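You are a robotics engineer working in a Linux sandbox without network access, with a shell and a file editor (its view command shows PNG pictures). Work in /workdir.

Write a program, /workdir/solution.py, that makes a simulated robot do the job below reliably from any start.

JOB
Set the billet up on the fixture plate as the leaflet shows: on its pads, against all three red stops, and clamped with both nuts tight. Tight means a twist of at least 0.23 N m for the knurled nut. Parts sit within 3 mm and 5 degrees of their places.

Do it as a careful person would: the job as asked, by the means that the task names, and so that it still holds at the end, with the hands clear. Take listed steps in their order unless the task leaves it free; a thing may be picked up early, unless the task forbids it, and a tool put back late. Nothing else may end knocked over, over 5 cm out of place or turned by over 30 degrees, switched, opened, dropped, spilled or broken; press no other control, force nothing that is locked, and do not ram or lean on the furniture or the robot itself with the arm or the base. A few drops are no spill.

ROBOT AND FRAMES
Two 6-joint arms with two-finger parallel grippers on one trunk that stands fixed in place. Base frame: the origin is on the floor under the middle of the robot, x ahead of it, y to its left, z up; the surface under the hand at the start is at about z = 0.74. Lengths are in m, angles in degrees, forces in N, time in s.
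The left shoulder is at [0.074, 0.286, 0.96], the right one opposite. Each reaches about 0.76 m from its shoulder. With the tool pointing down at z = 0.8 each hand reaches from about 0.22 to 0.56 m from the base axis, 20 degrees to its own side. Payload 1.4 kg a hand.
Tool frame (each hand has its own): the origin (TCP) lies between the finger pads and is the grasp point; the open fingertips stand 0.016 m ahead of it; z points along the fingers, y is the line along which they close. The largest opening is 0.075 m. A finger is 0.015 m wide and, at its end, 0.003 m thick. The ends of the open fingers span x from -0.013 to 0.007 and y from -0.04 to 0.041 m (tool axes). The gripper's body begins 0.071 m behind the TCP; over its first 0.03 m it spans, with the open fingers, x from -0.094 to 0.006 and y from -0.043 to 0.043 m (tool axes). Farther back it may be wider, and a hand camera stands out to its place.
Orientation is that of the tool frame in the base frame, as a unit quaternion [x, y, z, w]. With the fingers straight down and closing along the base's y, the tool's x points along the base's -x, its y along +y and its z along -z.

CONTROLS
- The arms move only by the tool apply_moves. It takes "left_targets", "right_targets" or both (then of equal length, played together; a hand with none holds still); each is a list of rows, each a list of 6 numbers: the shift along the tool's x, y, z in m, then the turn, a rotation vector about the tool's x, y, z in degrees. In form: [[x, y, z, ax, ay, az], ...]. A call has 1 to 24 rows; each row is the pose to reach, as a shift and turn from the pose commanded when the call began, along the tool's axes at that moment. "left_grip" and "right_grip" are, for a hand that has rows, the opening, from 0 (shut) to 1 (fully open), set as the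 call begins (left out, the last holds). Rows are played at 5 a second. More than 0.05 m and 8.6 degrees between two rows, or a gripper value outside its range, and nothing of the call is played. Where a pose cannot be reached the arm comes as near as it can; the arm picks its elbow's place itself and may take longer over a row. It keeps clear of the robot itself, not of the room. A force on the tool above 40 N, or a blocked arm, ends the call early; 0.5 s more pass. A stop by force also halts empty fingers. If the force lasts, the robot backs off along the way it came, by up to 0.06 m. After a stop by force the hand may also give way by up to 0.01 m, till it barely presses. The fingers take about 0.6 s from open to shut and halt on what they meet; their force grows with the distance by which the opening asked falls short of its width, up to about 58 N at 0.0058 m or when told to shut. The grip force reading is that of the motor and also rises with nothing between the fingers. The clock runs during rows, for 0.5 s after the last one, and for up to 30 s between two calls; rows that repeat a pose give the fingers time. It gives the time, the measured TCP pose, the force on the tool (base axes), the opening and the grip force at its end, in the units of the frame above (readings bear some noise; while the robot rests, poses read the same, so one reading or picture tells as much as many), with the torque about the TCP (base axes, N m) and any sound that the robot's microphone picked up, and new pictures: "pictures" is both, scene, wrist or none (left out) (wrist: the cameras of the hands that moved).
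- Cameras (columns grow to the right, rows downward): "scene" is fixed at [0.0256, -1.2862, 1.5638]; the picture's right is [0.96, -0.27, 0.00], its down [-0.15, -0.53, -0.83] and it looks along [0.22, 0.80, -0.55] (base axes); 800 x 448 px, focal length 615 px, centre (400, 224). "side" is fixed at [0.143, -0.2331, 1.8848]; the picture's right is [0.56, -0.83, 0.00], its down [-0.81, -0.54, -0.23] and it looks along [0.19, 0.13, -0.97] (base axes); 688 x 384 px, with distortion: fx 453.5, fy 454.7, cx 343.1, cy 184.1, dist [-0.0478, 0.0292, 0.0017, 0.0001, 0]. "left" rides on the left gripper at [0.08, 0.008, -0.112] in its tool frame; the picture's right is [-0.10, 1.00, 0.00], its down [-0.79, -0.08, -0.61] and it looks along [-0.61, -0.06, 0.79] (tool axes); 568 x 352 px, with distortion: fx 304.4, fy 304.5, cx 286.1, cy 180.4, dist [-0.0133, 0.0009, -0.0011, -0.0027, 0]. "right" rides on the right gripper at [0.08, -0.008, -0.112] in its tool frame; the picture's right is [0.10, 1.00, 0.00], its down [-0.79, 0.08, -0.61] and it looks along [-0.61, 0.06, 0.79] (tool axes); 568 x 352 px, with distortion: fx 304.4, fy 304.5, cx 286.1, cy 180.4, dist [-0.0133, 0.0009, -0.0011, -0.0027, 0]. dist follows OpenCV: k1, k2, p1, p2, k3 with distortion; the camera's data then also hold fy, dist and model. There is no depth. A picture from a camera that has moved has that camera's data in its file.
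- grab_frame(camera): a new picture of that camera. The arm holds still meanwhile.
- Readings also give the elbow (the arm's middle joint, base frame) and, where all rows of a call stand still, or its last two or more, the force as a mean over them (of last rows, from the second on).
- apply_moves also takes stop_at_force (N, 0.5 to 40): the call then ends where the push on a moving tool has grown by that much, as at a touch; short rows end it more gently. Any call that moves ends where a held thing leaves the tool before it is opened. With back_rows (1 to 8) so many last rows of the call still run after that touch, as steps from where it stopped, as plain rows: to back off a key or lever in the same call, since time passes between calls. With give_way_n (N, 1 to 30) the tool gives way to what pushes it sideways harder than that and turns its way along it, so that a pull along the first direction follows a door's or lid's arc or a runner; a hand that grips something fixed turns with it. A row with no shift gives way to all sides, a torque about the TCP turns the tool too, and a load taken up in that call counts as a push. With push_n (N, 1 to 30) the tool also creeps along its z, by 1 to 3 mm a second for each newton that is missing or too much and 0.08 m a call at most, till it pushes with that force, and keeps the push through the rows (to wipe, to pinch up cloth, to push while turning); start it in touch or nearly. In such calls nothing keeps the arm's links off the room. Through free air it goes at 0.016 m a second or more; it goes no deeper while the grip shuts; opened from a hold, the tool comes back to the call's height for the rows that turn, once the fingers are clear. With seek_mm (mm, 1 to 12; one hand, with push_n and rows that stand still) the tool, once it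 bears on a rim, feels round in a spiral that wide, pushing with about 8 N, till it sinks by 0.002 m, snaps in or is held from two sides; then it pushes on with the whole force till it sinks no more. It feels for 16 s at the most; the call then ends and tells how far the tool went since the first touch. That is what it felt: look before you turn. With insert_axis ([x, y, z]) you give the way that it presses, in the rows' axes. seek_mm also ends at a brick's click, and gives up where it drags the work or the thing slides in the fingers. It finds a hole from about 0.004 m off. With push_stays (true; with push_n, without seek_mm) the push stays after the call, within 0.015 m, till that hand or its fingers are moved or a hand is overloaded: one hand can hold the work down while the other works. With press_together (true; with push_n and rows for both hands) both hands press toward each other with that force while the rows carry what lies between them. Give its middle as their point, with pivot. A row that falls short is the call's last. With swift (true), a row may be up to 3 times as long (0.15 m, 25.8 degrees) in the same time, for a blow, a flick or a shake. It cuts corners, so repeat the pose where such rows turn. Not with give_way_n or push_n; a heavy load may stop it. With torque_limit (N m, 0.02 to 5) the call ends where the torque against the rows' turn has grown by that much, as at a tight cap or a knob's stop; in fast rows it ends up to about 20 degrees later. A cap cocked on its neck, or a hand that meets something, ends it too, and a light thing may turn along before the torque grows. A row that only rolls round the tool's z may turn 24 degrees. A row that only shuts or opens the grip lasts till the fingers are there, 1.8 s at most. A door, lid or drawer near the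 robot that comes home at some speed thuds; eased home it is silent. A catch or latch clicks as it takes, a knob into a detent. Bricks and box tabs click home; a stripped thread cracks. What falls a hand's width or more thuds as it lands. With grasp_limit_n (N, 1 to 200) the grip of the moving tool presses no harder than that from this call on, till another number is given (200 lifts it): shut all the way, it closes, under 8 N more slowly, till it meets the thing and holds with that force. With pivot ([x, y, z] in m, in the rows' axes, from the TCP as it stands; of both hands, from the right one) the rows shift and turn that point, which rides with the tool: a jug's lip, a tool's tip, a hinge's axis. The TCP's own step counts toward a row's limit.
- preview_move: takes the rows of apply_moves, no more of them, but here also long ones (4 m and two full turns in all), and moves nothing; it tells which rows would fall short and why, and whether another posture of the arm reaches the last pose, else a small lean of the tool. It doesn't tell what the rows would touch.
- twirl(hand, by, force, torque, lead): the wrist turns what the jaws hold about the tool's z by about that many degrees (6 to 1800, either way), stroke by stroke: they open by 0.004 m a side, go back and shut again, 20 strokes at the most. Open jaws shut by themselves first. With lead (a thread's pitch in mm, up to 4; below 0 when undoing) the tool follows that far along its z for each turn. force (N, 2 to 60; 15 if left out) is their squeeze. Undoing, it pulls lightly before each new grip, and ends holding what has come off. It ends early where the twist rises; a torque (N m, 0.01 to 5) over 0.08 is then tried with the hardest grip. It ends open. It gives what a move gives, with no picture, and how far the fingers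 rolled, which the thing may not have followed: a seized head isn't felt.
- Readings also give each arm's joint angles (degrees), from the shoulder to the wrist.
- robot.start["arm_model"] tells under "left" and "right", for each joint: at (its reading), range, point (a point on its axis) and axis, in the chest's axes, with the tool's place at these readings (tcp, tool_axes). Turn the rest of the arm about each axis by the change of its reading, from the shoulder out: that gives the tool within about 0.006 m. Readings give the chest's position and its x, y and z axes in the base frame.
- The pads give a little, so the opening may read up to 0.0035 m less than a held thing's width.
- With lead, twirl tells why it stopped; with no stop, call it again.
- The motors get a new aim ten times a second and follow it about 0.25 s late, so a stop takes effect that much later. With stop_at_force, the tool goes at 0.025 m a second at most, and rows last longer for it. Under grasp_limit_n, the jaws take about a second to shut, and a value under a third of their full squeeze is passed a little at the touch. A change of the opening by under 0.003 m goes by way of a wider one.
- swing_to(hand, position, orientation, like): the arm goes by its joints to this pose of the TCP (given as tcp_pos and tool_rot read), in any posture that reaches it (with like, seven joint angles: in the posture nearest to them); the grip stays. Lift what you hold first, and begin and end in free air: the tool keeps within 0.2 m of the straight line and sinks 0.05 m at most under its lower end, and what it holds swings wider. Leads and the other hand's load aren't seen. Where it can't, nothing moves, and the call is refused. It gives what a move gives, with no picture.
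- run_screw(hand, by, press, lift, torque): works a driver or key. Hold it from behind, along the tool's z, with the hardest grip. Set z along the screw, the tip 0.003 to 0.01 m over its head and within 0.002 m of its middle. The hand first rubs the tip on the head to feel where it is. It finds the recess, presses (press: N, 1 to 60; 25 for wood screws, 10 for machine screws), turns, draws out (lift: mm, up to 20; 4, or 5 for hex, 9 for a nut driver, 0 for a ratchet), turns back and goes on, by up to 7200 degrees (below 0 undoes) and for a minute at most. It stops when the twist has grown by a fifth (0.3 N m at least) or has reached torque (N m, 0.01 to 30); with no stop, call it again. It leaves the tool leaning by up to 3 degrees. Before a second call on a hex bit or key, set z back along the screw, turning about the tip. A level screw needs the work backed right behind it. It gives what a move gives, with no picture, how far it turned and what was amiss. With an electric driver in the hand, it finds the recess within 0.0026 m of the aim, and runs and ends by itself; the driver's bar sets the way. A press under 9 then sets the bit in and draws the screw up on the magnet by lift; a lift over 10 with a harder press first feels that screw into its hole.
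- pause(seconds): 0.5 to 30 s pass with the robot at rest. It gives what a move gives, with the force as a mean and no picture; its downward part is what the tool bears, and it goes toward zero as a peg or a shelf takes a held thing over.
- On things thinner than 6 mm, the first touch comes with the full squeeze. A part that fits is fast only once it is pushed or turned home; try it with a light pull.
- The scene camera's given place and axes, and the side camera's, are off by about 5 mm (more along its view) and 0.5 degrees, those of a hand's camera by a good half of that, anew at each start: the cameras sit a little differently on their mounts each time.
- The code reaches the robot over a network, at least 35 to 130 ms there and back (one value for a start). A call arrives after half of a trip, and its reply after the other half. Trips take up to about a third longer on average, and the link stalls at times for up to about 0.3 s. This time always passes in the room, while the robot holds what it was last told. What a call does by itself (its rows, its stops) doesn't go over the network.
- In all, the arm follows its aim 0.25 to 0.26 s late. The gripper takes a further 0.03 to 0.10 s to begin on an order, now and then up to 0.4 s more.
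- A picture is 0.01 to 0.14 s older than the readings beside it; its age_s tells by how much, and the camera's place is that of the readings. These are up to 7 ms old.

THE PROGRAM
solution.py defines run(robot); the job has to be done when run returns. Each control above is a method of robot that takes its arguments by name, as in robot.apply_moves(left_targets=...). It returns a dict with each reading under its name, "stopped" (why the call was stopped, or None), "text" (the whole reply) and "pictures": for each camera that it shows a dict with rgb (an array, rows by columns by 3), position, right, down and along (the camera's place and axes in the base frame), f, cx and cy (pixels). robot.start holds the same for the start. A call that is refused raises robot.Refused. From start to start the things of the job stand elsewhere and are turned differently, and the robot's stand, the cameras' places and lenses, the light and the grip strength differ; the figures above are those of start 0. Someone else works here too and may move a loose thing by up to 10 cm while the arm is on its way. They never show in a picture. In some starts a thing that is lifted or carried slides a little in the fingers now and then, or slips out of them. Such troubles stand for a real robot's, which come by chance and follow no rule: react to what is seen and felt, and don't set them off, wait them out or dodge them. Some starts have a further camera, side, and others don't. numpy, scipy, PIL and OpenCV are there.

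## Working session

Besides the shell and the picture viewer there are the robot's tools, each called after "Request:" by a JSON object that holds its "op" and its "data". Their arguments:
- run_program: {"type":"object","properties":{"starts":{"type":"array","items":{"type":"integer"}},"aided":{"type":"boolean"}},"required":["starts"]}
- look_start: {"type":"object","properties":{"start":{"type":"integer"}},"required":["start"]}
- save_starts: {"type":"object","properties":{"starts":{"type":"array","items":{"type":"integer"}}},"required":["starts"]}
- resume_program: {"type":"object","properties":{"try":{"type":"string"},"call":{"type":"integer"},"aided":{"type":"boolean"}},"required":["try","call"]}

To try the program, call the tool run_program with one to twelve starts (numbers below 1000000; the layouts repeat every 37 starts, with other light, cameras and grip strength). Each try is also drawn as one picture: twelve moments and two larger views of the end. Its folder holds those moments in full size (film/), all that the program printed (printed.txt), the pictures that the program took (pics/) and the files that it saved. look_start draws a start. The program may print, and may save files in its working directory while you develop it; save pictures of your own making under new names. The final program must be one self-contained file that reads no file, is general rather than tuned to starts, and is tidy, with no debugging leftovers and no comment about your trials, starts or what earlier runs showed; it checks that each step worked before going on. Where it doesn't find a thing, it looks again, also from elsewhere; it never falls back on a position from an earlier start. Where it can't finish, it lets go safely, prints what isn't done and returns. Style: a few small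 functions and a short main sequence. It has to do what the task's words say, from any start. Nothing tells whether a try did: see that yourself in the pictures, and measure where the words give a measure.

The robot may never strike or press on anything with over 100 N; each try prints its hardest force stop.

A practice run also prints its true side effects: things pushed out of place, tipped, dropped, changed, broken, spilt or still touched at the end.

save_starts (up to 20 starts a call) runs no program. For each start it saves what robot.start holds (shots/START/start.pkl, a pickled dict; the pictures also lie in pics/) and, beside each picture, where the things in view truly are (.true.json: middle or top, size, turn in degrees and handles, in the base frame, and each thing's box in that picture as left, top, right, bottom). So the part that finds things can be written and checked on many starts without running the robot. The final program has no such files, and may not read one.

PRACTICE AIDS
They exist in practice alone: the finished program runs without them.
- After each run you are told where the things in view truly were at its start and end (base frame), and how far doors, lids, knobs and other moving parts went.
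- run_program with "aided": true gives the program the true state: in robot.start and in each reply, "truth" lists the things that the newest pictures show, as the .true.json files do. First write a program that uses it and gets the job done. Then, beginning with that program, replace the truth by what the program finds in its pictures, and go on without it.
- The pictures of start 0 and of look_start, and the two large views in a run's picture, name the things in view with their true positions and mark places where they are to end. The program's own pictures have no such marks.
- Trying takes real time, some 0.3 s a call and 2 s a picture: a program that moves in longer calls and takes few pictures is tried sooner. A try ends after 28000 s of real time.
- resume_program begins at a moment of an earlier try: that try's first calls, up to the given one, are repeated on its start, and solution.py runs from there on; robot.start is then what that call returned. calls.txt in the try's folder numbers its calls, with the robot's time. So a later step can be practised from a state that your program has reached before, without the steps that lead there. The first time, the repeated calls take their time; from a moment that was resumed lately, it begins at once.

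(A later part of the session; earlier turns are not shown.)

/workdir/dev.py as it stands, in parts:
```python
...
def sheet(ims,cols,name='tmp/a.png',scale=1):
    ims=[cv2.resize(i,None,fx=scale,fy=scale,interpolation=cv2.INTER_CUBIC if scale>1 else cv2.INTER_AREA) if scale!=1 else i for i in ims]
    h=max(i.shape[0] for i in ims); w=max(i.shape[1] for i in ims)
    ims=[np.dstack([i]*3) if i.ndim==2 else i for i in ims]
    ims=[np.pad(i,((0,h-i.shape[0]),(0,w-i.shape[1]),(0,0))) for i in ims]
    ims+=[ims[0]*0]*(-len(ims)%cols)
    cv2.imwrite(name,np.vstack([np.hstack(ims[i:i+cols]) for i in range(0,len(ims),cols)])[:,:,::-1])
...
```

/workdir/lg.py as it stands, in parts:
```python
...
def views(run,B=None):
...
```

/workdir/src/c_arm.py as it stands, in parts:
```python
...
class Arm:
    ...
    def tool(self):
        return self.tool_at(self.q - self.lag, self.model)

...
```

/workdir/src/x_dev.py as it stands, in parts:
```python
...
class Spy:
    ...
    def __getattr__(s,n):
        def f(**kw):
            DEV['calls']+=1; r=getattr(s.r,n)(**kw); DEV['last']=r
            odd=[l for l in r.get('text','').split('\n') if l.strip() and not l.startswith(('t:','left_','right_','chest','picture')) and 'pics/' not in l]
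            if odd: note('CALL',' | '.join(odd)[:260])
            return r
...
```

Request:
{"op": "run_program", "data": {"starts": [4,0,17,26,9,20], "aided": true}}

```text
start 4: the program ran to its end; ended at 2285 s after 1091 calls; force stops 0; side effects: none; picture: runs/022_start4/film.png
truly, at the start (base frame, m): rest pad middle [0.238, 0.353, 0.753], turned -120.0 degrees; rest pad middle [0.4, 0.187, 0.753], turned -41.0 degrees; rest pad middle [0.227, 0.094, 0.753], turned 118.0 degrees; stop pin middle [0.596, 0.347, 0.762], turned -165.0 degrees; stop pin middle [0.539, 0.171, 0.762], turned -92.0 degrees; stop pin middle [0.473, 0.162, 0.762], turned 121.0 degrees; heel pillar middle [0.287, 0.364, 0.769], turned -176.0 degrees; heel pillar middle [0.496, 0.116, 0.769], turned 140.0 degrees; flat billet middle [0.548, -0.061, 0.755], turned -47.0 degrees; strap clamp middle [0.286, -0.205, 0.746], turned 71.0 degrees; clamp washer middle [0.552, -0.192, 0.76], turned -120.0 degrees; strap clamp middle [0.289, -0.351, 0.746], turned -103.0 degrees; clamp washer middle [0.523, -0.241, 0.76], turned -120.0 degrees; knurled nut middle [0.487, -0.332, 0.75], turned -35.0 degrees; knurled nut middle [0.564, -0.321, 0.75], turned 97.0 degrees; locator rack middle [0.39, 0.29, 0.75], turned -90.0 degrees
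truly, at the end (base frame, m): rest pad middle [0.39, 0.04, 0.765], turned -180.0 degrees; rest pad middle [0.35, 0.04, 0.765], turned -101.0 degrees; rest pad middle [0.37, -0.04, 0.764], turned 134.0 degrees; stop pin middle [0.41, -0.04, 0.774], turned 150.0 degrees; stop pin middle [0.411, 0.02, 0.774], turned -118.0 degrees; stop pin middle [0.37, 0.061, 0.774], turned 104.0 degrees; heel pillar middle [0.37, 0.12, 0.78], turned 79.0 degrees; heel pillar middle [0.37, -0.12, 0.78], turned 96.0 degrees; flat billet middle [0.374, 0.001, 0.793], turned 89.0 degrees; strap clamp middle [0.369, 0.087, 0.814], turned 90.0 degrees; clamp washer middle [0.369, 0.08, 0.823], turned -93.0 degrees; strap clamp middle [0.37, -0.085, 0.814], turned -90.0 degrees; clamp washer middle [0.369, -0.08, 0.822], turned -79.0 degrees; knurled nut middle [0.37, -0.08, 0.835], turned -87.0 degrees; knurled nut middle [0.246, 0.341, 0.754], turned 15.0 degrees; locator rack middle [0.39, 0.29, 0.75], turned -90.0 degrees
a nut is not in its place
1091 2816 344

start 0: the program ran to its end; ended at 2497 s after 1178 calls; force stops 0; side effects: none; picture: runs/022_start0/film.png
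truly, at the start (base frame, m): rest pad middle [0.367, 0.264, 0.748], turned -175.0 degrees; rest pad middle [0.333, 0.157, 0.761], turned -91.0 degrees; rest pad middle [0.302, 0.048, 0.753], turned 120.0 degrees; stop pin middle [0.263, 0.144, 0.762], turned -88.0 degrees; stop pin middle [0.542, 0.089, 0.762], turned 56.0 degrees; stop pin middle [0.62, 0.221, 0.762], turned -27.0 degrees; heel pillar middle [0.483, -0.028, 0.769], turned -129.0 degrees; heel pillar middle [0.214, -0.019, 0.769], turned 44.0 degrees; flat billet middle [0.558, -0.233, 0.755], turned 1.0 degrees; strap clamp middle [0.324, -0.417, 0.746], turned -114.0 degrees; clamp washer middle [0.507, -0.435, 0.76], turned -89.0 degrees; strap clamp middle [0.309, -0.578, 0.746], turned 39.0 degrees; clamp washer middle [0.508, -0.491, 0.76], turned -89.0 degrees; knurled nut middle [0.504, -0.339, 0.75], turned -50.0 degrees; knurled nut middle [0.46, -0.578, 0.75], turned 76.0 degrees; locator rack middle [0.383, 0.156, 0.75], turned -91.0 degrees
truly, at the end (base frame, m): rest pad middle [0.37, -0.19, 0.765], turned -35.0 degrees; rest pad middle [0.39, -0.11, 0.765], turned 46.0 degrees; stop pin middle [0.41, -0.13, 0.774], turned -136.0 degrees; stop pin middle [0.464, -0.007, 0.748], turned 15.0 degrees; stop pin middle [0.62, 0.221, 0.762], turned -27.0 degrees; heel pillar middle [0.485, -0.029, 0.769], turned -128.0 degrees; heel pillar middle [0.214, -0.019, 0.769], turned 44.0 degrees; flat billet middle [0.558, -0.233, 0.755], turned 1.0 degrees; strap clamp middle [0.324, -0.417, 0.746], turned -114.0 degrees; clamp washer middle [0.507, -0.435, 0.76], turned -89.0 degrees; strap clamp middle [0.309, -0.578, 0.746], turned 39.0 degrees; clamp washer middle [0.508, -0.491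, 0.76], turned -89.0 degrees; knurled nut middle [0.504, -0.339, 0.75], turned -50.0 degrees; knurled nut middle [0.46, -0.578, 0.75], turned 76.0 degrees; washer stand middle [0.507, -0.463, 0.751], turned -89.0 degrees; locator rack middle [0.383, 0.156, 0.75], turned -91.0 degrees
a stop is not in its place
1178 3195 577

start 17: the simulator could not run this start; take another

start 26: the simulator could not run this start; take another

start 9: the simulator could not run this start; take another

start 20: the program ran to its end; ended at 3185 s after 1708 calls; force stops 0; side effects: none; picture: runs/022_start20/film.png
truly, at the start (base frame, m): rest pad middle [0.546, 0.323, 0.753], turned -176.0 degrees; rest pad middle [0.397, 0.215, 0.761], turned -94.0 degrees; rest pad middle [0.31, 0.182, 0.753], turned -54.0 degrees; stop pin middle [0.349, 0.366, 0.762], turned 74.0 degrees; stop pin middle [0.325, 0.221, 0.762], turned 82.0 degrees; stop pin middle [0.591, -0.058, 0.762], turned 122.0 degrees; heel pillar middle [0.665, 0.333, 0.769], turned -154.0 degrees; heel pillar middle [0.604, 0.086, 0.769], turned 135.0 degrees; flat billet middle [0.566, -0.203, 0.755], turned -13.0 degrees; strap clamp middle [0.38, -0.251, 0.746], turned 89.0 degrees; clamp washer middle [0.566, -0.357, 0.76], turned -98.0 degrees; strap clamp middle [0.338, -0.383, 0.746], turned 62.0 degrees; clamp washer middle [0.559, -0.412, 0.76], turned -98.0 degrees; knurled nut middle [0.484, -0.359, 0.75], turned -57.0 degrees; knurled nut middle [0.428, -0.45, 0.75], turned 93.0 degrees; locator rack middle [0.447, 0.212, 0.75], turned -94.0 degrees
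truly, at the end (base frame, m): rest pad middle [0.44, -0.01, 0.765], turned -23.0 degrees; stop pin middle [0.42, 0.011, 0.774], turned -14.0 degrees; stop pin middle [0.461, -0.03, 0.774], turned 45.0 degrees; stop pin middle [0.46, -0.09, 0.774], turned 120.0 degrees; heel pillar middle [0.42, -0.17, 0.78], turned 114.0 degrees; heel pillar middle [0.42, 0.07, 0.78], turned 75.0 degrees; flat billet middle [0.425, -0.049, 0.793], turned 90.0 degrees; strap clamp middle [0.421, 0.035, 0.814], turned 91.0 degrees; clamp washer middle [0.42, -0.13, 0.823], turned -73.0 degrees; strap clamp middle [0.419, -0.133, 0.814], turned -94.0 degrees; clamp washer middle [0.421, 0.03, 0.823], turned -38.0 degrees; knurled nut middle [0.42, 0.03, 0.842], turned 97.0 degrees; knurled nut middle [0.42, -0.13, 0.842], turned 154.0 degrees; washer stand middle [0.562, -0.384, 0.751], turned -98.0 degrees; locator rack middle [0.447, 0.212, 0.75], turned -94.0 degrees
solution.py:752: RuntimeWarning: invalid value encountered in arccos
  lean, roll = np.degrees(np.arccos(-tool[2, 2])), arm.joints(tool)[5]
a nut is not in its place
1708 3454 364
```

```bash
cd /workdir; ls runs | tail -7; ls runs/022_start17 | head; free -g | head -2; du -sh runs/022*; for s in 4 0 20; do echo == $s; grep -E "TROUBLE|CALL|search|thread|tight|END" runs/022_start$s/notes.txt | cut -c1-200 | head -42; done
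```

```text
021_start13
022_start0
022_start17
022_start20
022_start26
022_start4
022_start9
notes.txt
pics
printed.txt
solution.py
state93.pkl
               total        used        free      shared  buff/cache   available
Mem:               3           0           3           0           0           3
142M	runs/022_start0
15M	runs/022_start17
193M	runs/022_start20
49M	runs/022_start26
92M	runs/022_start4
23M	runs/022_start9
== 4
1 CALL right joints allow a turn about the tool's z of: [150.0, -100.0]
2 CALL right joints allow a turn about the tool's z of: [120.0, -120.0]
3 CALL left joints allow a turn about the tool's z of: [130.0, -120.0]
4 CALL left joints allow a turn about the tool's z of: [120.0, -120.0]
5 CALL right joints allow a turn about the tool's z of: [120.0, -120.0]
6 CALL right joints allow a turn about the tool's z of: [120.0, -120.0]
7 CALL right joints allow a turn about the tool's z of: [120.0, -120.0]
8 CALL right joints allow a turn about the tool's z of: [120.0, -120.0]
9 CALL right joints allow a turn about the tool's z of: [120.0, -120.0]
10 CALL right joints allow a turn about the tool's z of: [120.0, -120.0]
11 CALL right joints allow a turn about the tool's z of: [120.0, -120.0]
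12 CALL right joints allow a turn about the tool's z of: [120.0, -120.0]
13 CALL right joints allow a turn about the tool's z of: [120.0, -120.0]
14 CALL right joints allow a turn about the tool's z of: [120.0, -120.0]
15 CALL right joints allow a turn about the tool's z of: [120.0, -120.0]
16 CALL right joints allow a turn about the tool's z of: [120.0, -120.0]
17 CALL right joints allow a turn about the tool's z of: [120.0, -120.0]
18 CALL right joints allow a turn about the tool's z of: [120.0, -120.0]
19 CALL right joints allow a turn about the tool's z of: [120.0, -120.0]
20 CALL right joints allow a turn about the tool's z of: [120.0, -120.0]
21 CALL right joints allow a turn about the tool's z of: [120.0, -120.0]
22 CALL right joints allow a turn about the tool's z of: [120.0, -120.0]
23 CALL right joints allow a turn about the tool's z of: [120.0, -120.0]
24 CALL right joints allow a turn about the tool's z of: [120.0, -120.0]
25 CALL right joints allow a turn about the tool's z of: [120.0, -120.0]
26 CALL right joints allow a turn about the tool's z of: [120.0, -120.0]
27 CALL right joints allow a turn about the tool's z of: [120.0, -120.0]
28 CALL right joints allow a turn about the tool's z of: [120.0, -120.0]
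29 CALL right joints allow a turn about the tool's z of: [120.0, -120.0]
30 CALL right joints allow a turn about the tool's z of: [120.0, -120.0]
31 CALL right joints allow a turn about the tool's z of: [120.0, -120.0]
32 CALL right joints allow a turn about the tool's z of: [120.0, -120.0]
33 CALL right joints allow a turn about the tool's z of: [120.0, -120.0]
34 CALL left joints allow a turn about the tool's z of: [120.0, -120.0]
35 CALL left joints allow a turn about the tool's z of: [120.0, -120.0]
36 CALL left joints allow a turn about the tool's z of: [120.0, -120.0]
37 CALL left joints allow a turn about the tool's z of: [120.0, -120.0]
38 CALL left joints allow a turn about the tool's z of: [120.0, -120.0]
39 CALL left joints allow a turn about the tool's z of: [120.0, -120.0]
40 CALL left joints allow a turn about the tool's z of: [120.0, -120.0]
41 CALL left joints allow a turn about the tool's z of: [120.0, -120.0]
42 CALL left joints allow a turn about the tool's z of: [120.0, -120.0]
== 0
1 CALL right joints allow a turn about the tool's z of: [120.0, -120.0]
2 CALL right joints allow a turn about the tool's z of: [120.0, -120.0]
3 CALL left joints allow a turn about the tool's z of: [170.0, -70.0]
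4 CALL left joints allow a turn about the tool's z of: [120.0, -120.0]
5 CALL right joints allow a turn about the tool's z of: [120.0, -120.0]
6 CALL right joints allow a turn about the tool's z of: [120.0, -120.0]
7 CALL right joints allow a turn about the tool's z of: [120.0, -120.0]
8 CALL right joints allow a turn about the tool's z of: [120.0, -120.0]
9 CALL right joints allow a turn about the tool's z of: [120.0, -120.0]
10 CALL right joints allow a turn about the tool's z of: [120.0, -120.0]
11 CALL right joints allow a turn about the tool's z of: [120.0, -120.0]
12 CALL right joints allow a turn about the tool's z of: [120.0, -120.0]
13 CALL right joints allow a turn about the tool's z of: [120.0, -120.0]
14 CALL right joints allow a turn about the tool's z of: [120.0, -120.0]
15 CALL right joints allow a turn about the tool's z of: [120.0, -120.0]
16 CALL right joints allow a turn about the tool's z of: [120.0, -120.0]
17 CALL right joints allow a turn about the tool's z of: [120.0, -120.0]
18 CALL right joints allow a turn about the tool's z of: [120.0, -120.0]
19 CALL right joints allow a turn about the tool's z of: [120.0, -120.0]
20 CALL right joints allow a turn about the tool's z of: [120.0, -120.0]
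21 CALL right joints allow a turn about the tool's z of: [120.0, -120.0]
22 CALL right joints allow a turn about the tool's z of: [120.0, -120.0]
23 CALL right joints allow a turn about the tool's z of: [120.0, -120.0]
24 CALL right joints allow a turn about the tool's z of: [120.0, -120.0]
25 CALL right joints allow a turn about the tool's z of: [120.0, -120.0]
26 CALL right joints allow a turn about the tool's z of: [120.0, -120.0]
27 CALL right joints allow a turn about the tool's z of: [120.0, -120.0]
28 CALL right joints allow a turn about the tool's z of: [120.0, -120.0]
29 CALL right joints allow a turn about the tool's z of: [120.0, -120.0]
30 CALL right joints allow a turn about the tool's z of: [120.0, -120.0]
31 CALL right joints allow a turn about the tool's z of: [120.0, -120.0]
32 CALL right joints allow a turn about the tool's z of: [120.0, -120.0]
33 CALL right joints allow a turn about the tool's z of: [120.0, -120.0]
34 CALL left joints allow a turn about the tool's z of: [120.0, -120.0]
35 CALL left joints allow a turn about the tool's z of: [120.0, -120.0]
36 CALL left joints allow a turn about the tool's z of: [120.0, -120.0]
37 CALL left joints allow a turn about the tool's z of: [120.0, -120.0]
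38 CALL left joints allow a turn about the tool's z of: [120.0, -120.0]
39 CALL left joints allow a turn about the tool's z of: [120.0, -120.0]
40 CALL left joints allow a turn about the tool's z of: [120.0, -120.0]
41 CALL left joints allow a turn about the tool's z of: [120.0, -120.0]
42 CALL left joints allow a turn about the tool's z of: [120.0, -120.0]
== 20
1 CALL right joints allow a turn about the tool's z of: [150.0, -90.0]
2 CALL right joints allow a turn about the tool's z of: [120.0, -120.0]
3 CALL left joints allow a turn about the tool's z of: [150.0, -90.0]
4 CALL left joints allow a turn about the tool's z of: [120.0, -120.0]
5 CALL right joints allow a turn about the tool's z of: [120.0, -120.0]
6 CALL right joints allow a turn about the tool's z of: [120.0, -120.0]
7 CALL right joints allow a turn about the tool's z of: [120.0, -120.0]
8 CALL right joints allow a turn about the tool's z of: [120.0, -120.0]
9 CALL right joints allow a turn about the tool's z of: [120.0, -120.0]
10 CALL right joints allow a turn about the tool's z of: [120.0, -120.0]
11 CALL right joints allow a turn about the tool's z of: [120.0, -120.0]
12 CALL right joints allow a turn about the tool's z of: [120.0, -120.0]
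13 CALL right joints allow a turn about the tool's z of: [120.0, -120.0]
14 CALL right joints allow a turn about the tool's z of: [120.0, -120.0]
15 CALL right joints allow a turn about the tool's z of: [120.0, -120.0]
16 CALL right joints allow a turn about the tool's z of: [120.0, -120.0]
17 CALL right joints allow a turn about the tool's z of: [120.0, -120.0]
18 CALL right joints allow a turn about the tool's z of: [120.0, -120.0]
19 CALL right joints allow a turn about the tool's z of: [120.0, -120.0]
20 CALL right joints allow a turn about the tool's z of: [120.0, -120.0]
21 CALL right joints allow a turn about the tool's z of: [120.0, -120.0]
22 CALL right joints allow a turn about the tool's z of: [120.0, -120.0]
23 CALL right joints allow a turn about the tool's z of: [120.0, -120.0]
24 CALL right joints allow a turn about the tool's z of: [120.0, -120.0]
25 CALL right joints allow a turn about the tool's z of: [120.0, -120.0]
26 CALL right joints allow a turn about the tool's z of: [120.0, -120.0]
27 CALL right joints allow a turn about the tool's z of: [120.0, -120.0]
28 CALL right joints allow a turn about the tool's z of: [120.0, -120.0]
29 CALL right joints allow a turn about the tool's z of: [120.0, -120.0]
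30 CALL right joints allow a turn about the tool's z of: [120.0, -120.0]
31 CALL right joints allow a turn about the tool's z of: [120.0, -120.0]
32 CALL right joints allow a turn about the tool's z of: [120.0, -120.0]
33 CALL right joints allow a turn about the tool's z of: [120.0, -120.0]
34 CALL left joints allow a turn about the tool's z of: [120.0, -120.0]
35 CALL left joints allow a turn about the tool's z of: [120.0, -120.0]
36 CALL left joints allow a turn about the tool's z of: [120.0, -120.0]
37 CALL left joints allow a turn about the tool's z of: [120.0, -120.0]
38 CALL left joints allow a turn about the tool's z of: [120.0, -120.0]
39 CALL left joints allow a turn about the tool's z of: [120.0, -120.0]
40 CALL left joints allow a turn about the tool's z of: [120.0, -120.0]
41 CALL left joints allow a turn about the tool's z of: [120.0, -120.0]
42 CALL left joints allow a turn about the tool's z of: [120.0, -120.0]
```

```bash
cd /workdir && sed -i "s/and 'pics\/' not in l\]/and 'pics\/' not in l and 'joints allow' not in l]/" src/x_dev.py && for f in runs/022*/notes.txt; do sed -i -E "/CALL (right|left) joints allow[^|]*$/d; s/ \| (right|left) joints allow.*//" $f; done; for s in 17 26 9; do echo == $s; cat runs/022_start$s/printed.txt | tail -3; tail -2 runs/022_start$s/notes.txt| cut -c1-200; ls runs/022_start$s/pics | wc -l;  ls -l --time-style=full-iso runs/022_start$s | awk '{print $7,$9}' | sort | tail -2; done; for s in 4 0 20; do echo == $s; grep -E "TROUBLE|CALL|search|thread|tight|END" runs/022_start$s/notes.txt | cut -c1-170 | head -24; done
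```

```text
== 17
103 refine [2.09 1.61 1.61] [-0.2 -0.1 -0.5]
107 gripped 0.015 [-0.5  0.2 -0.8]
100
19:28:29.039286468 pics
20:24:50.539084126 notes.txt
== 26
465 search all [(1.26, array([0.399, 0.068, 0.754]), 1.0)]
465 --- checkpoint
396
19:53:32.498740750 state465.pkl
20:24:50.553918148 notes.txt
== 9
279 --- checkpoint
279 plan stop left (0, 0, 0) 0.1 0.6 direct
138
19:41:56.198033759 pics
20:24:50.570507184 notes.txt
== 4
557 CALL right joints allow a turn about the tool's z of: [160.0, -70.0] | stopped in row 11 (right hand): the held thing left the tool; the commanded pose is now the mea
560 thread 175 17.8 [-1. -1. -1.]
563 TROUBLE the nut slipped out of the fingers
577 search 3 [(1.4, array([ 0.568, -0.321,  0.75 ]), 1.0)]
589 search 7 [(1.33, array([ 0.568, -0.321,  0.75 ]), 1.0)]
651 search all [(1.46, array([ 0.568, -0.32 ,  0.75 ]), 1.0)]
683 thread 175 0.8 [-2. -5.  9.]
693 tighten right 0 175
782 CALL right joints allow a turn about the tool's z of: [180.0, -60.0] | stopped in row 5 (right hand): the torque grew by the amount asked; the commanded pose is now t
788 CALL right joints allow a turn about the tool's z of: [200.0, -40.0] | stopped in row 3 (right hand): the torque grew by the amount asked; the commanded pose is now t
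791 tight 2 2550
855 search all [(0.95, array([ 0.443, -0.068,  0.774]), -1.0)]
904 TROUBLE the nut was not picked up
913 search 3 [(0.68, array([0.248, 0.314, 0.75 ]), 1.0)]
924 TROUBLE the nut was not picked up
933 search 3 [(0.66, array([0.248, 0.318, 0.75 ]), 1.0)]
941 TROUBLE the nut was not picked up
956 search 3 [(0.72, array([0.248, 0.322, 0.75 ]), 1.0)]
965 TROUBLE the nut was not picked up
974 search 3 [(0.7, array([0.247, 0.326, 0.75 ]), 1.0)]
985 TROUBLE the nut was not picked up
1000 search 3 [(0.69, array([0.248, 0.331, 0.75 ]), 1.0)]
1012 TROUBLE the nut was not picked up
1021 search 3 [(0.65, array([0.247, 0.335, 0.75 ]), 1.0)]
== 0
391 CALL left joints allow a turn about the tool's z of: [80.0, -150.0] | heard: thud | stopped in row 11 (left hand): the held thing left the tool; the commanded pose is
391 TROUBLE the left arm was stopped on its way: stopped in row 11 (left hand): the held thing left the tool; the commanded pose is now the measured one
405 search 3 [(1.47, array([ 0.461, -0.006,  0.748]), 0.0), (1.34, array([ 0.424, -0.185,  0.773]), 0.0)]
422 TROUBLE no way was found to carry the stop
484 search all [(1.15, array([ 0.461, -0.006,  0.748]), 0.0), (1.12, array([ 0.44 , -0.201,  0.749]), 0.0)]
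484 TROUBLE no way was found to carry the stop
546 search all [(1.17, array([ 0.425, -0.187,  0.773]), 0.0), (1.16, array([ 0.463, -0.006,  0.748]), 0.0)]
619 TROUBLE no way was found to carry the stop
682 search all [(1.13, array([ 0.463, -0.006,  0.748]), 0.0)]
682 TROUBLE no way was found to carry the stop
744 search all [(1.13, array([ 0.463, -0.006,  0.748]), 0.0)]
744 TROUBLE no way was found to carry the stop
806 search all [(1.13, array([ 0.463, -0.006,  0.748]), 0.0)]
806 TROUBLE no way was found to carry the stop
868 search all [(1.13, array([ 0.463, -0.006,  0.748]), 0.0)]
868 TROUBLE no way was found to carry the stop
930 search all [(1.13, array([ 0.463, -0.006,  0.748]), 0.0)]
930 TROUBLE no way was found to carry the stop
992 search all [(1.13, array([ 0.463, -0.006,  0.748]), 0.0)]
992 TROUBLE no way was found to carry the stop
1054 search all [(1.13, array([ 0.463, -0.006,  0.748]), 0.0)]
1054 TROUBLE no way was found to carry the stop
1116 search all [(1.13, array([ 0.463, -0.006,  0.748]), 0.0)]
1116 TROUBLE no way was found to carry the stop
== 20
98 TROUBLE the pad is no longer where it was
109 search 3 [(1.48, array([0.306, 0.18 , 0.754]), 1.0), (1.33, array([0.394, 0.21 , 0.76 ]), 1.0), (1.2, array([0.484, 0.392, 0.748]), 0.0)]
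599 CALL right joints allow a turn about the tool's z of: [180.0, -50.0] | stopped in row 13 (right hand): the held thing left the tool; the commanded pose is now the mea
602 thread 175 15.0 [ 0.  1. -2.]
605 TROUBLE the nut slipped out of the fingers
619 search 3 [(1.67, array([ 0.47 , -0.369,  0.75 ]), 1.0), (0.42, array([ 0.451, -0.244,  0.75 ]), 1.0)]
633 search 7 [(1.43, array([ 0.47 , -0.369,  0.75 ]), 1.0), (0.42, array([ 0.451, -0.244,  0.75 ]), 1.0)]
695 search all [(1.7, array([ 0.471, -0.368,  0.75 ]), 1.0), (0.42, array([ 0.451, -0.244,  0.75 ]), 1.0)]
726 thread 175 1.7 [ 2. -7.  4.]
736 tighten right 0 175
743 tight 0 0
751 TROUBLE the nut is no longer where it was
764 search 3 [(0.58, array([ 0.435, -0.191,  0.775]), 1.0)]
770 TROUBLE the nut is no longer where it was
782 search 3 [(0.63, array([ 0.437, -0.192,  0.775]), 1.0)]
791 TROUBLE the nut is no longer where it was
803 search 3 [(0.72, array([ 0.436, -0.19 ,  0.775]), -1.0)]
870 CALL left joints allow a turn about the tool's z of: [160.0, -80.0] | stopped in row 15 (left hand): the held thing left the tool; the commanded pose is now the measu
871 thread 155 14.0 [ 6. -2. -0.]
874 TROUBLE the nut slipped out of the fingers
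889 search 3 []
902 search 7 []
964 search all []
1026 search all []
```

```bash
cd /workdir && awk '$1>=533 && $1<=563 || $1>=668 && $1<=700 || $1>=770 && $1<=793' runs/022_start4/notes.txt | cut -c1-150; echo; awk '$1>=585 && $1<=605 || $1>=715 && $1<=752|| $1>=855 && $1<=874' runs/022_start20/notes.txt | cut -c1-150; cat > tmp/x.py <<'E'
from lg import *
ims=[]
for run,cs in (('022_start4',(545,566)),('022_start20',(590,606)),('022_start20',(715,752))):
    V,N=views(run)
    for c,v in V.items():
        if cs[0]<=c<=cs[1]:
            im=v.rgb[20:260,150:420].copy(); cv2.putText(im,str(c),(4,16),0,.6,(255,255,0),2); ims.append(im)
            print(c,v.tool[:3,3]*1000,[(t['centre'],t['tilt']) for t in v.truth if t['name']=='knurled nut'])
sheet(ims,5,scale=1.2)
E
python - < tmp/x.py
```

```text
533 approach [(1.69, array([ 3.4,  2.8, -2.5]))]
533 refine [2.18 1.98] [-0.2 -0.3 -1.7]
540 refine [1.96 2.17 1.9 ] [-0.5  0.6 -1. ]
544 gripped 0.0278 [0.6 0.3 1.2]
550 plugs 38
550 line up [-0.5  0.6 -1.7] [1.67] [0.2 0.3 0.1]
556 insert 0 0 0.8 [1.  0.8 4.7] [1. 0. 5.]
557 CALL right joints allow a turn about the tool's z of: [160.0, -70.0] | stopped in row 11 (right hand): the held thing left the tool; the commanded
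560 thread 175 17.8 [-1. -1. -1.]
563 TROUBLE the nut slipped out of the fingers
673 plugs 33
673 line up [-0.8  1.  -1.9] [1.74] [ 0.2 -0.   0.1]
679 insert 0 0 13.5 [ 2.5  1.6 24.6] [ 1.  0. 24.]
683 thread 175 0.8 [-2. -5.  9.]
689 plugs 19
689 refine [1.25] [-0.3 -0.3  0. ]
689 check [-0.3 -0.3  6.   0.   0.   0. ]
692 plugs 43
693 tighten right 0 175
700 stroke 170 0 [  1.6  -1.5 -11.6] [0.53, -0.52, 0.11] 0.0272
771 stroke 2040 0 [ 0.8 -0.4 -1.7] [0.0, 0.09, 0.06] 0.0278
777 stroke 2210 0 [ 1.2 -0.8 -2. ] [0.24, -0.11, 0.4] 0.0288
782 CALL right joints allow a turn about the tool's z of: [180.0, -60.0] | stopped in row 5 (right hand): the torque grew by the amount asked; the com
782 stroke 2380 1 [-1.   3.9  0.6] [0.1, -0.2, 0.04] 0.0275
788 CALL right joints allow a turn about the tool's z of: [200.0, -40.0] | stopped in row 3 (right hand): the torque grew by the amount asked; the com
788 stroke 2550 2 [-1.4  4.6  1. ] [-0.17, -0.03, -0.16] 0.0288
791 tight 2 2550
792 plugs 43
792 refine [1.86] [ 0.2 -1.2 -0. ]
792 check [ 0.2 -1.2 -0.   0.   0.   0. ]
792 --- checkpoint

587 refine [1.78 1.99 1.81] [-0.1  0.6 -0.2]
590 gripped 0.029 [0.1 0.2 0.1]
596 plugs 37
596 line up [-0.8  0.9 -0.8] [1.57] [-0.3 -0.  -0.2]
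598 insert 0 0 0.4 [1.4 0.5 5.4] [ 3. -0.  6.]
599 CALL right joints allow a turn about the tool's z of: [180.0, -50.0] | stopped in row 13 (right hand): the held thing left the tool; the commanded
602 thread 175 15.0 [ 0.  1. -2.]
605 TROUBLE the nut slipped out of the fingers
716 plugs 34
716 line up [-1.8  4.7 -0.9] [1.8] [-0.6  0.4 -0.4]
722 insert 0 0 21.7 [ 10.4 -19.6  19.7] [ 4. -7. 22.]
726 thread 175 1.7 [ 2. -7.  4.]
732 plugs 22
732 refine [2.07] [ 1.2 -1.1  0. ]
732 check [ 1.2 -1.   6.   0.   0.   0. ]
735 plugs 40
736 tighten right 0 175
743 tight 0 0
744 plugs 29
744 refine [1.85] [-0.7  2.4  0. ]
744 check [-0.7  2.4  0.   0.   0.   0. ]
744 --- checkpoint
744 plan nut right (5, 0, 0) 0.8 1.2 direct
751 approach []
751 refine [0.02 0.06] [-1.1 -0.8  0. ]
751 TROUBLE the nut is no longer where it was
855 refine [2.36 2.13 1.77] [-0.3 -0.2 -0.8]
856 gripped 0.028 [0.  0.5 0.1]
862 plugs 12
862 line up [-0.1 -0.1 -0.9] [1.52] [-1.3  0.1 -0.8]
868 insert 0 0 0.8 [-1.  -0.3  7. ] [ 6. -5.  4.]
870 CALL left joints allow a turn about the tool's z of: [160.0, -80.0] | stopped in row 15 (left hand): the held thing left the tool; the commanded p
871 thread 155 14.0 [ 6. -2. -0.]
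874 TROUBLE the nut slipped out of the fingers
550 [378.09 -76.78 866.82] [([0.37, -0.081, 0.855], 0), ([0.564, -0.321, 0.75], 0)]
563 [376.96 -78.89 867.64] [([0.37, -0.08, 0.842], 0), ([0.564, -0.321, 0.75], 0)]
596 [ 413.73 -134.26  864.76] [([0.484, -0.359, 0.75], 0), ([0.42, -0.13, 0.852], 1)]
605 [ 427.12 -125.19  866.55] [([0.484, -0.359, 0.75], 0), ([0.42, -0.13, 0.842], 0)]
716 [ 420.29 -150.67  869.95] [([0.43, -0.15, 0.859], 5), ([0.42, -0.13, 0.842], 0)]
732 [ 355.98 -118.8   866.79] [([0.442, -0.181, 0.777], 58), ([0.42, -0.13, 0.842], 0)]
735 [ 383.43 -130.23  872.69] [([0.442, -0.181, 0.777], 58), ([0.42, -0.13, 0.842], 0)]
744 [ 374.24 -130.82  881.54] [([0.442, -0.181, 0.777], 58), ([0.42, -0.13, 0.842], 0)]
748 [ 486.7  -245.05  774.78] [([0.442, -0.181, 0.777], 58), ([0.42, -0.13, 0.842], 0)]
751 [ 451.52 -226.55  799.28] [([0.442, -0.181, 0.777], 58), ([0.42, -0.13, 0.842], 0)]
```

```bash
cd /workdir && awk '$1>=94 && $1<=424' runs/022_start0/notes.txt | grep -vE "plugs|refine|gripped|checkp" | cut -c1-150; echo "from lg import *
pics('022_start0',385,424,3,.9)" | python -
```

```text
94 stock [12, 12] lea0.75 rac1.39 was1.03 bil0.87 str1.61 str1.42 nut1.55 nut1.49 sto1.37 sto1.11 sto1.09 pad1.34 pad1.10 pad0.74 was1.11 was1.10 hee0
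94 plan pad right (0, 0, 0) 0.1 0.5 direct
98 approach [(1.43, array([-2.9,  3.4,  1.1])), (0.24, array([-0.1, 15.2, -5.7]))]
112 line up [-0.8  2.4 -0.9] [1.33] [-2.3  0.4 -1.4]
115 insert 0 0 0.6 [ 0.7  0.7 -1.5] [ 1. -1.  3.]
121 check [-0.1  0.  -0.   0.   0.   0. ]
121 plan pad left (5, 0, 0) 0.2 0.7 direct
128 approach [(1.4, array([ 0.5, -1.3,  0.6])), (0.72, array([3.8, 4.2, 8.1]))]
141 line up [-1.5 -0.1 -0.9] [1.37] [-1.5 -0.2 -0.9]
147 insert 0 0 3.6 [-0.8 -0.4  0.1] [ 0. -3.  3.]
150 check [ 0.2  0.8 -0.   0.   0.   0. ]
150 plan pad left (50, 0, 0) 3.2 7.3 direct
158 approach [(0.89, array([ 0.7, -1.2, -0.4])), (0.34, array([-0.1,  5.6,  5.5]))]
178 line up [-2.  -2.7  0.6] [1.24] [ 0.1 -0.3  0. ]
184 insert 0 0 2.9 [ 4.5 -8.9 12.4] [-1.  3.  2.]
186 line up [-2.4 -2.8  0.9] [1.35] [-0.1 -0.1 -0.1]
192 insert 0 0 1.1 [ 5.9 -7.3 12.4] [-1.  2.  2.]
199 insert 1 0 1.9 [  5.8 -10.9  12.2] [-2.  2.  3.]
206 insert -1 0 0.5 [ 3.7 -4.9 12.5] [-2. -0.  2.]
208 line up [-2.7 -2.9  0.7] [1.28] [-0.4 -0.2 -0.3]
214 insert 0 0 1.0 [ 6.4 -8.4 13.3] [ 2. -1.  3.]
221 insert 2 0 1.5 [  5.7 -12.1  12.9] [-2.  2.  3.]
228 insert -2 0 2.1 [ 4.5 -4.1 13.4] [-1.  2.  2.]
233 insert 0 0.8 0.7 [ 6.6 -9.  12.9] [-1.  1.  3.]
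240 insert 0 -0.8 2.8 [ 2.4 -9.7 13.2] [-2.  1.  1.]
247 insert 3.2 0 1.3 [  8.1 -11.5  13. ] [0. 1. 2.]
253 insert -3.2 0 0.7 [-1.4  2.9  1.4] [-1.  0.  1.]
259 check [-0.3  0.6 -0.   0.   0.   0. ]
259 plan stop right (5, 0, 0) 0.2 0.4 direct
267 approach [(1.23, array([-2.6,  0.3,  2.8])), (0.15, array([ 16.3, -11.2, -14.5]))]
282 line up [ 0.   0.8 -1.3] [0.65] [-0.3  0.5 -0.2]
288 insert 0 0 1.0 [ 2.5  0.7 12.2] [ 1. -0.  7.]
290 line up [-0.8 -0.  -1.1] [0.83] [ 2.1 -0.8  1.3]
296 insert 0 0 1.4 [ 1.7  0.5 10.8] [-1. -0.  6.]
303 insert 1 0 0.8 [ 1.8  0.6 10.6] [-0.  0.  9.]
310 insert -1 0 0.8 [ 1.   0.5 10.4] [-1.  1.  8.]
312 line up [-1.   0.7 -0.7] [0.94] [ 3.  -0.   1.7]
318 insert 0 0 1.4 [2.2 0.6 8.8] [-3. -1.  4.]
321 insert 2 0 0.7 [ 3.8  1.  11.6] [-2. -0.  4.]
328 insert -2 0 1.1 [-1.9 -0.9  8. ] [3. 1. 7.]
335 insert 0 0.8 1.6 [1.1 1.6 8.5] [ 0. -0. 10.]
342 insert 0 -0.8 1.5 [1.8 0.  8.9] [-1. -1.  5.]
349 insert 3.2 0 2.9 [ 5.7  1.4 11.8] [1. 1. 9.]
356 insert -3.2 0 1.0 [-3.8 -0.8  8.6] [ 0. -0.  6.]
363 insert 4.5 0 8.9 [28.4  8.3 -2.6] [1. 0. 6.]
369 check [ 0.5 -0.5  0.   0.   0.   0. ]
369 plan stop left (10, 0, 0) 0.6 1.3 direct
377 approach [(1.61, array([-1.9, -2.2, -2.3])), (0.21, array([ -0. ,   8.6, -14.5]))]
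391 CALL left joints allow a turn about the tool's z of: [80.0, -150.0] | heard: thud | stopped in row 11 (left hand): the held thing left the tool; t
391 TROUBLE the left arm was stopped on its way: stopped in row 11 (left hand): the held thing left the tool; the commanded pose is now the measured o
405 search 3 [(1.47, array([ 0.461, -0.006,  0.748]), 0.0), (1.34, array([ 0.424, -0.185,  0.773]), 0.0)]
405 plan stop right (85, 0, 0) 0.3 12.0 [[0.21, 0.13, 0.75], [1.0, 0.0, 0.0]]
412 approach [(1.26, array([12.8,  3.3, -0.2])), (0.6, array([-1.9,  0.2, 14.5]))]
412 plan stop right (-95, 0, 0) 0.5 13.1 [[0.24, -0.25, 0.75], [-0.0, -1.0, 0.0]]
417 approach [(1.33, array([-12.5,  -3. ,   0.1])), (0.38, array([-15.3,  -3.5,  14.9]))]
417 plan stop right (85, 0, 0) 0.3 12.0 [[0.21, 0.13, 0.75], [1.0, 0.0, 0.0]]
422 approach [(1.2, array([ 18.9, -18. , -24.1])), (0.96, array([-0.3, -0.1,  0.6]))]
422 TROUBLE no way was found to carry the stop
```

```bash
cd /workdir && wc -l src/*.py && ls runs | tail -20
```

```text
   95 src/a_geom.py
  117 src/b_view.py
  193 src/c_arm.py
   67 src/d_shapes.py
   66 src/e_fit.py
   42 src/f_parts.py
  112 src/g_find.py
  153 src/h_plan.py
   78 src/i_bench.py
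  135 src/j_move.py
  259 src/k_do.py
   37 src/x_basic.py
   40 src/x_dev.py
   63 src/x_exp.py
 1457 total
014_start101
015_start111
015_start120
015_start125
015_start128
015_start134
015_start146
016_start3
017_start3
018_start13
018_start4
019_start13
020_start13
021_start13
022_start0
022_start17
022_start20
022_start26
022_start4
022_start9
```

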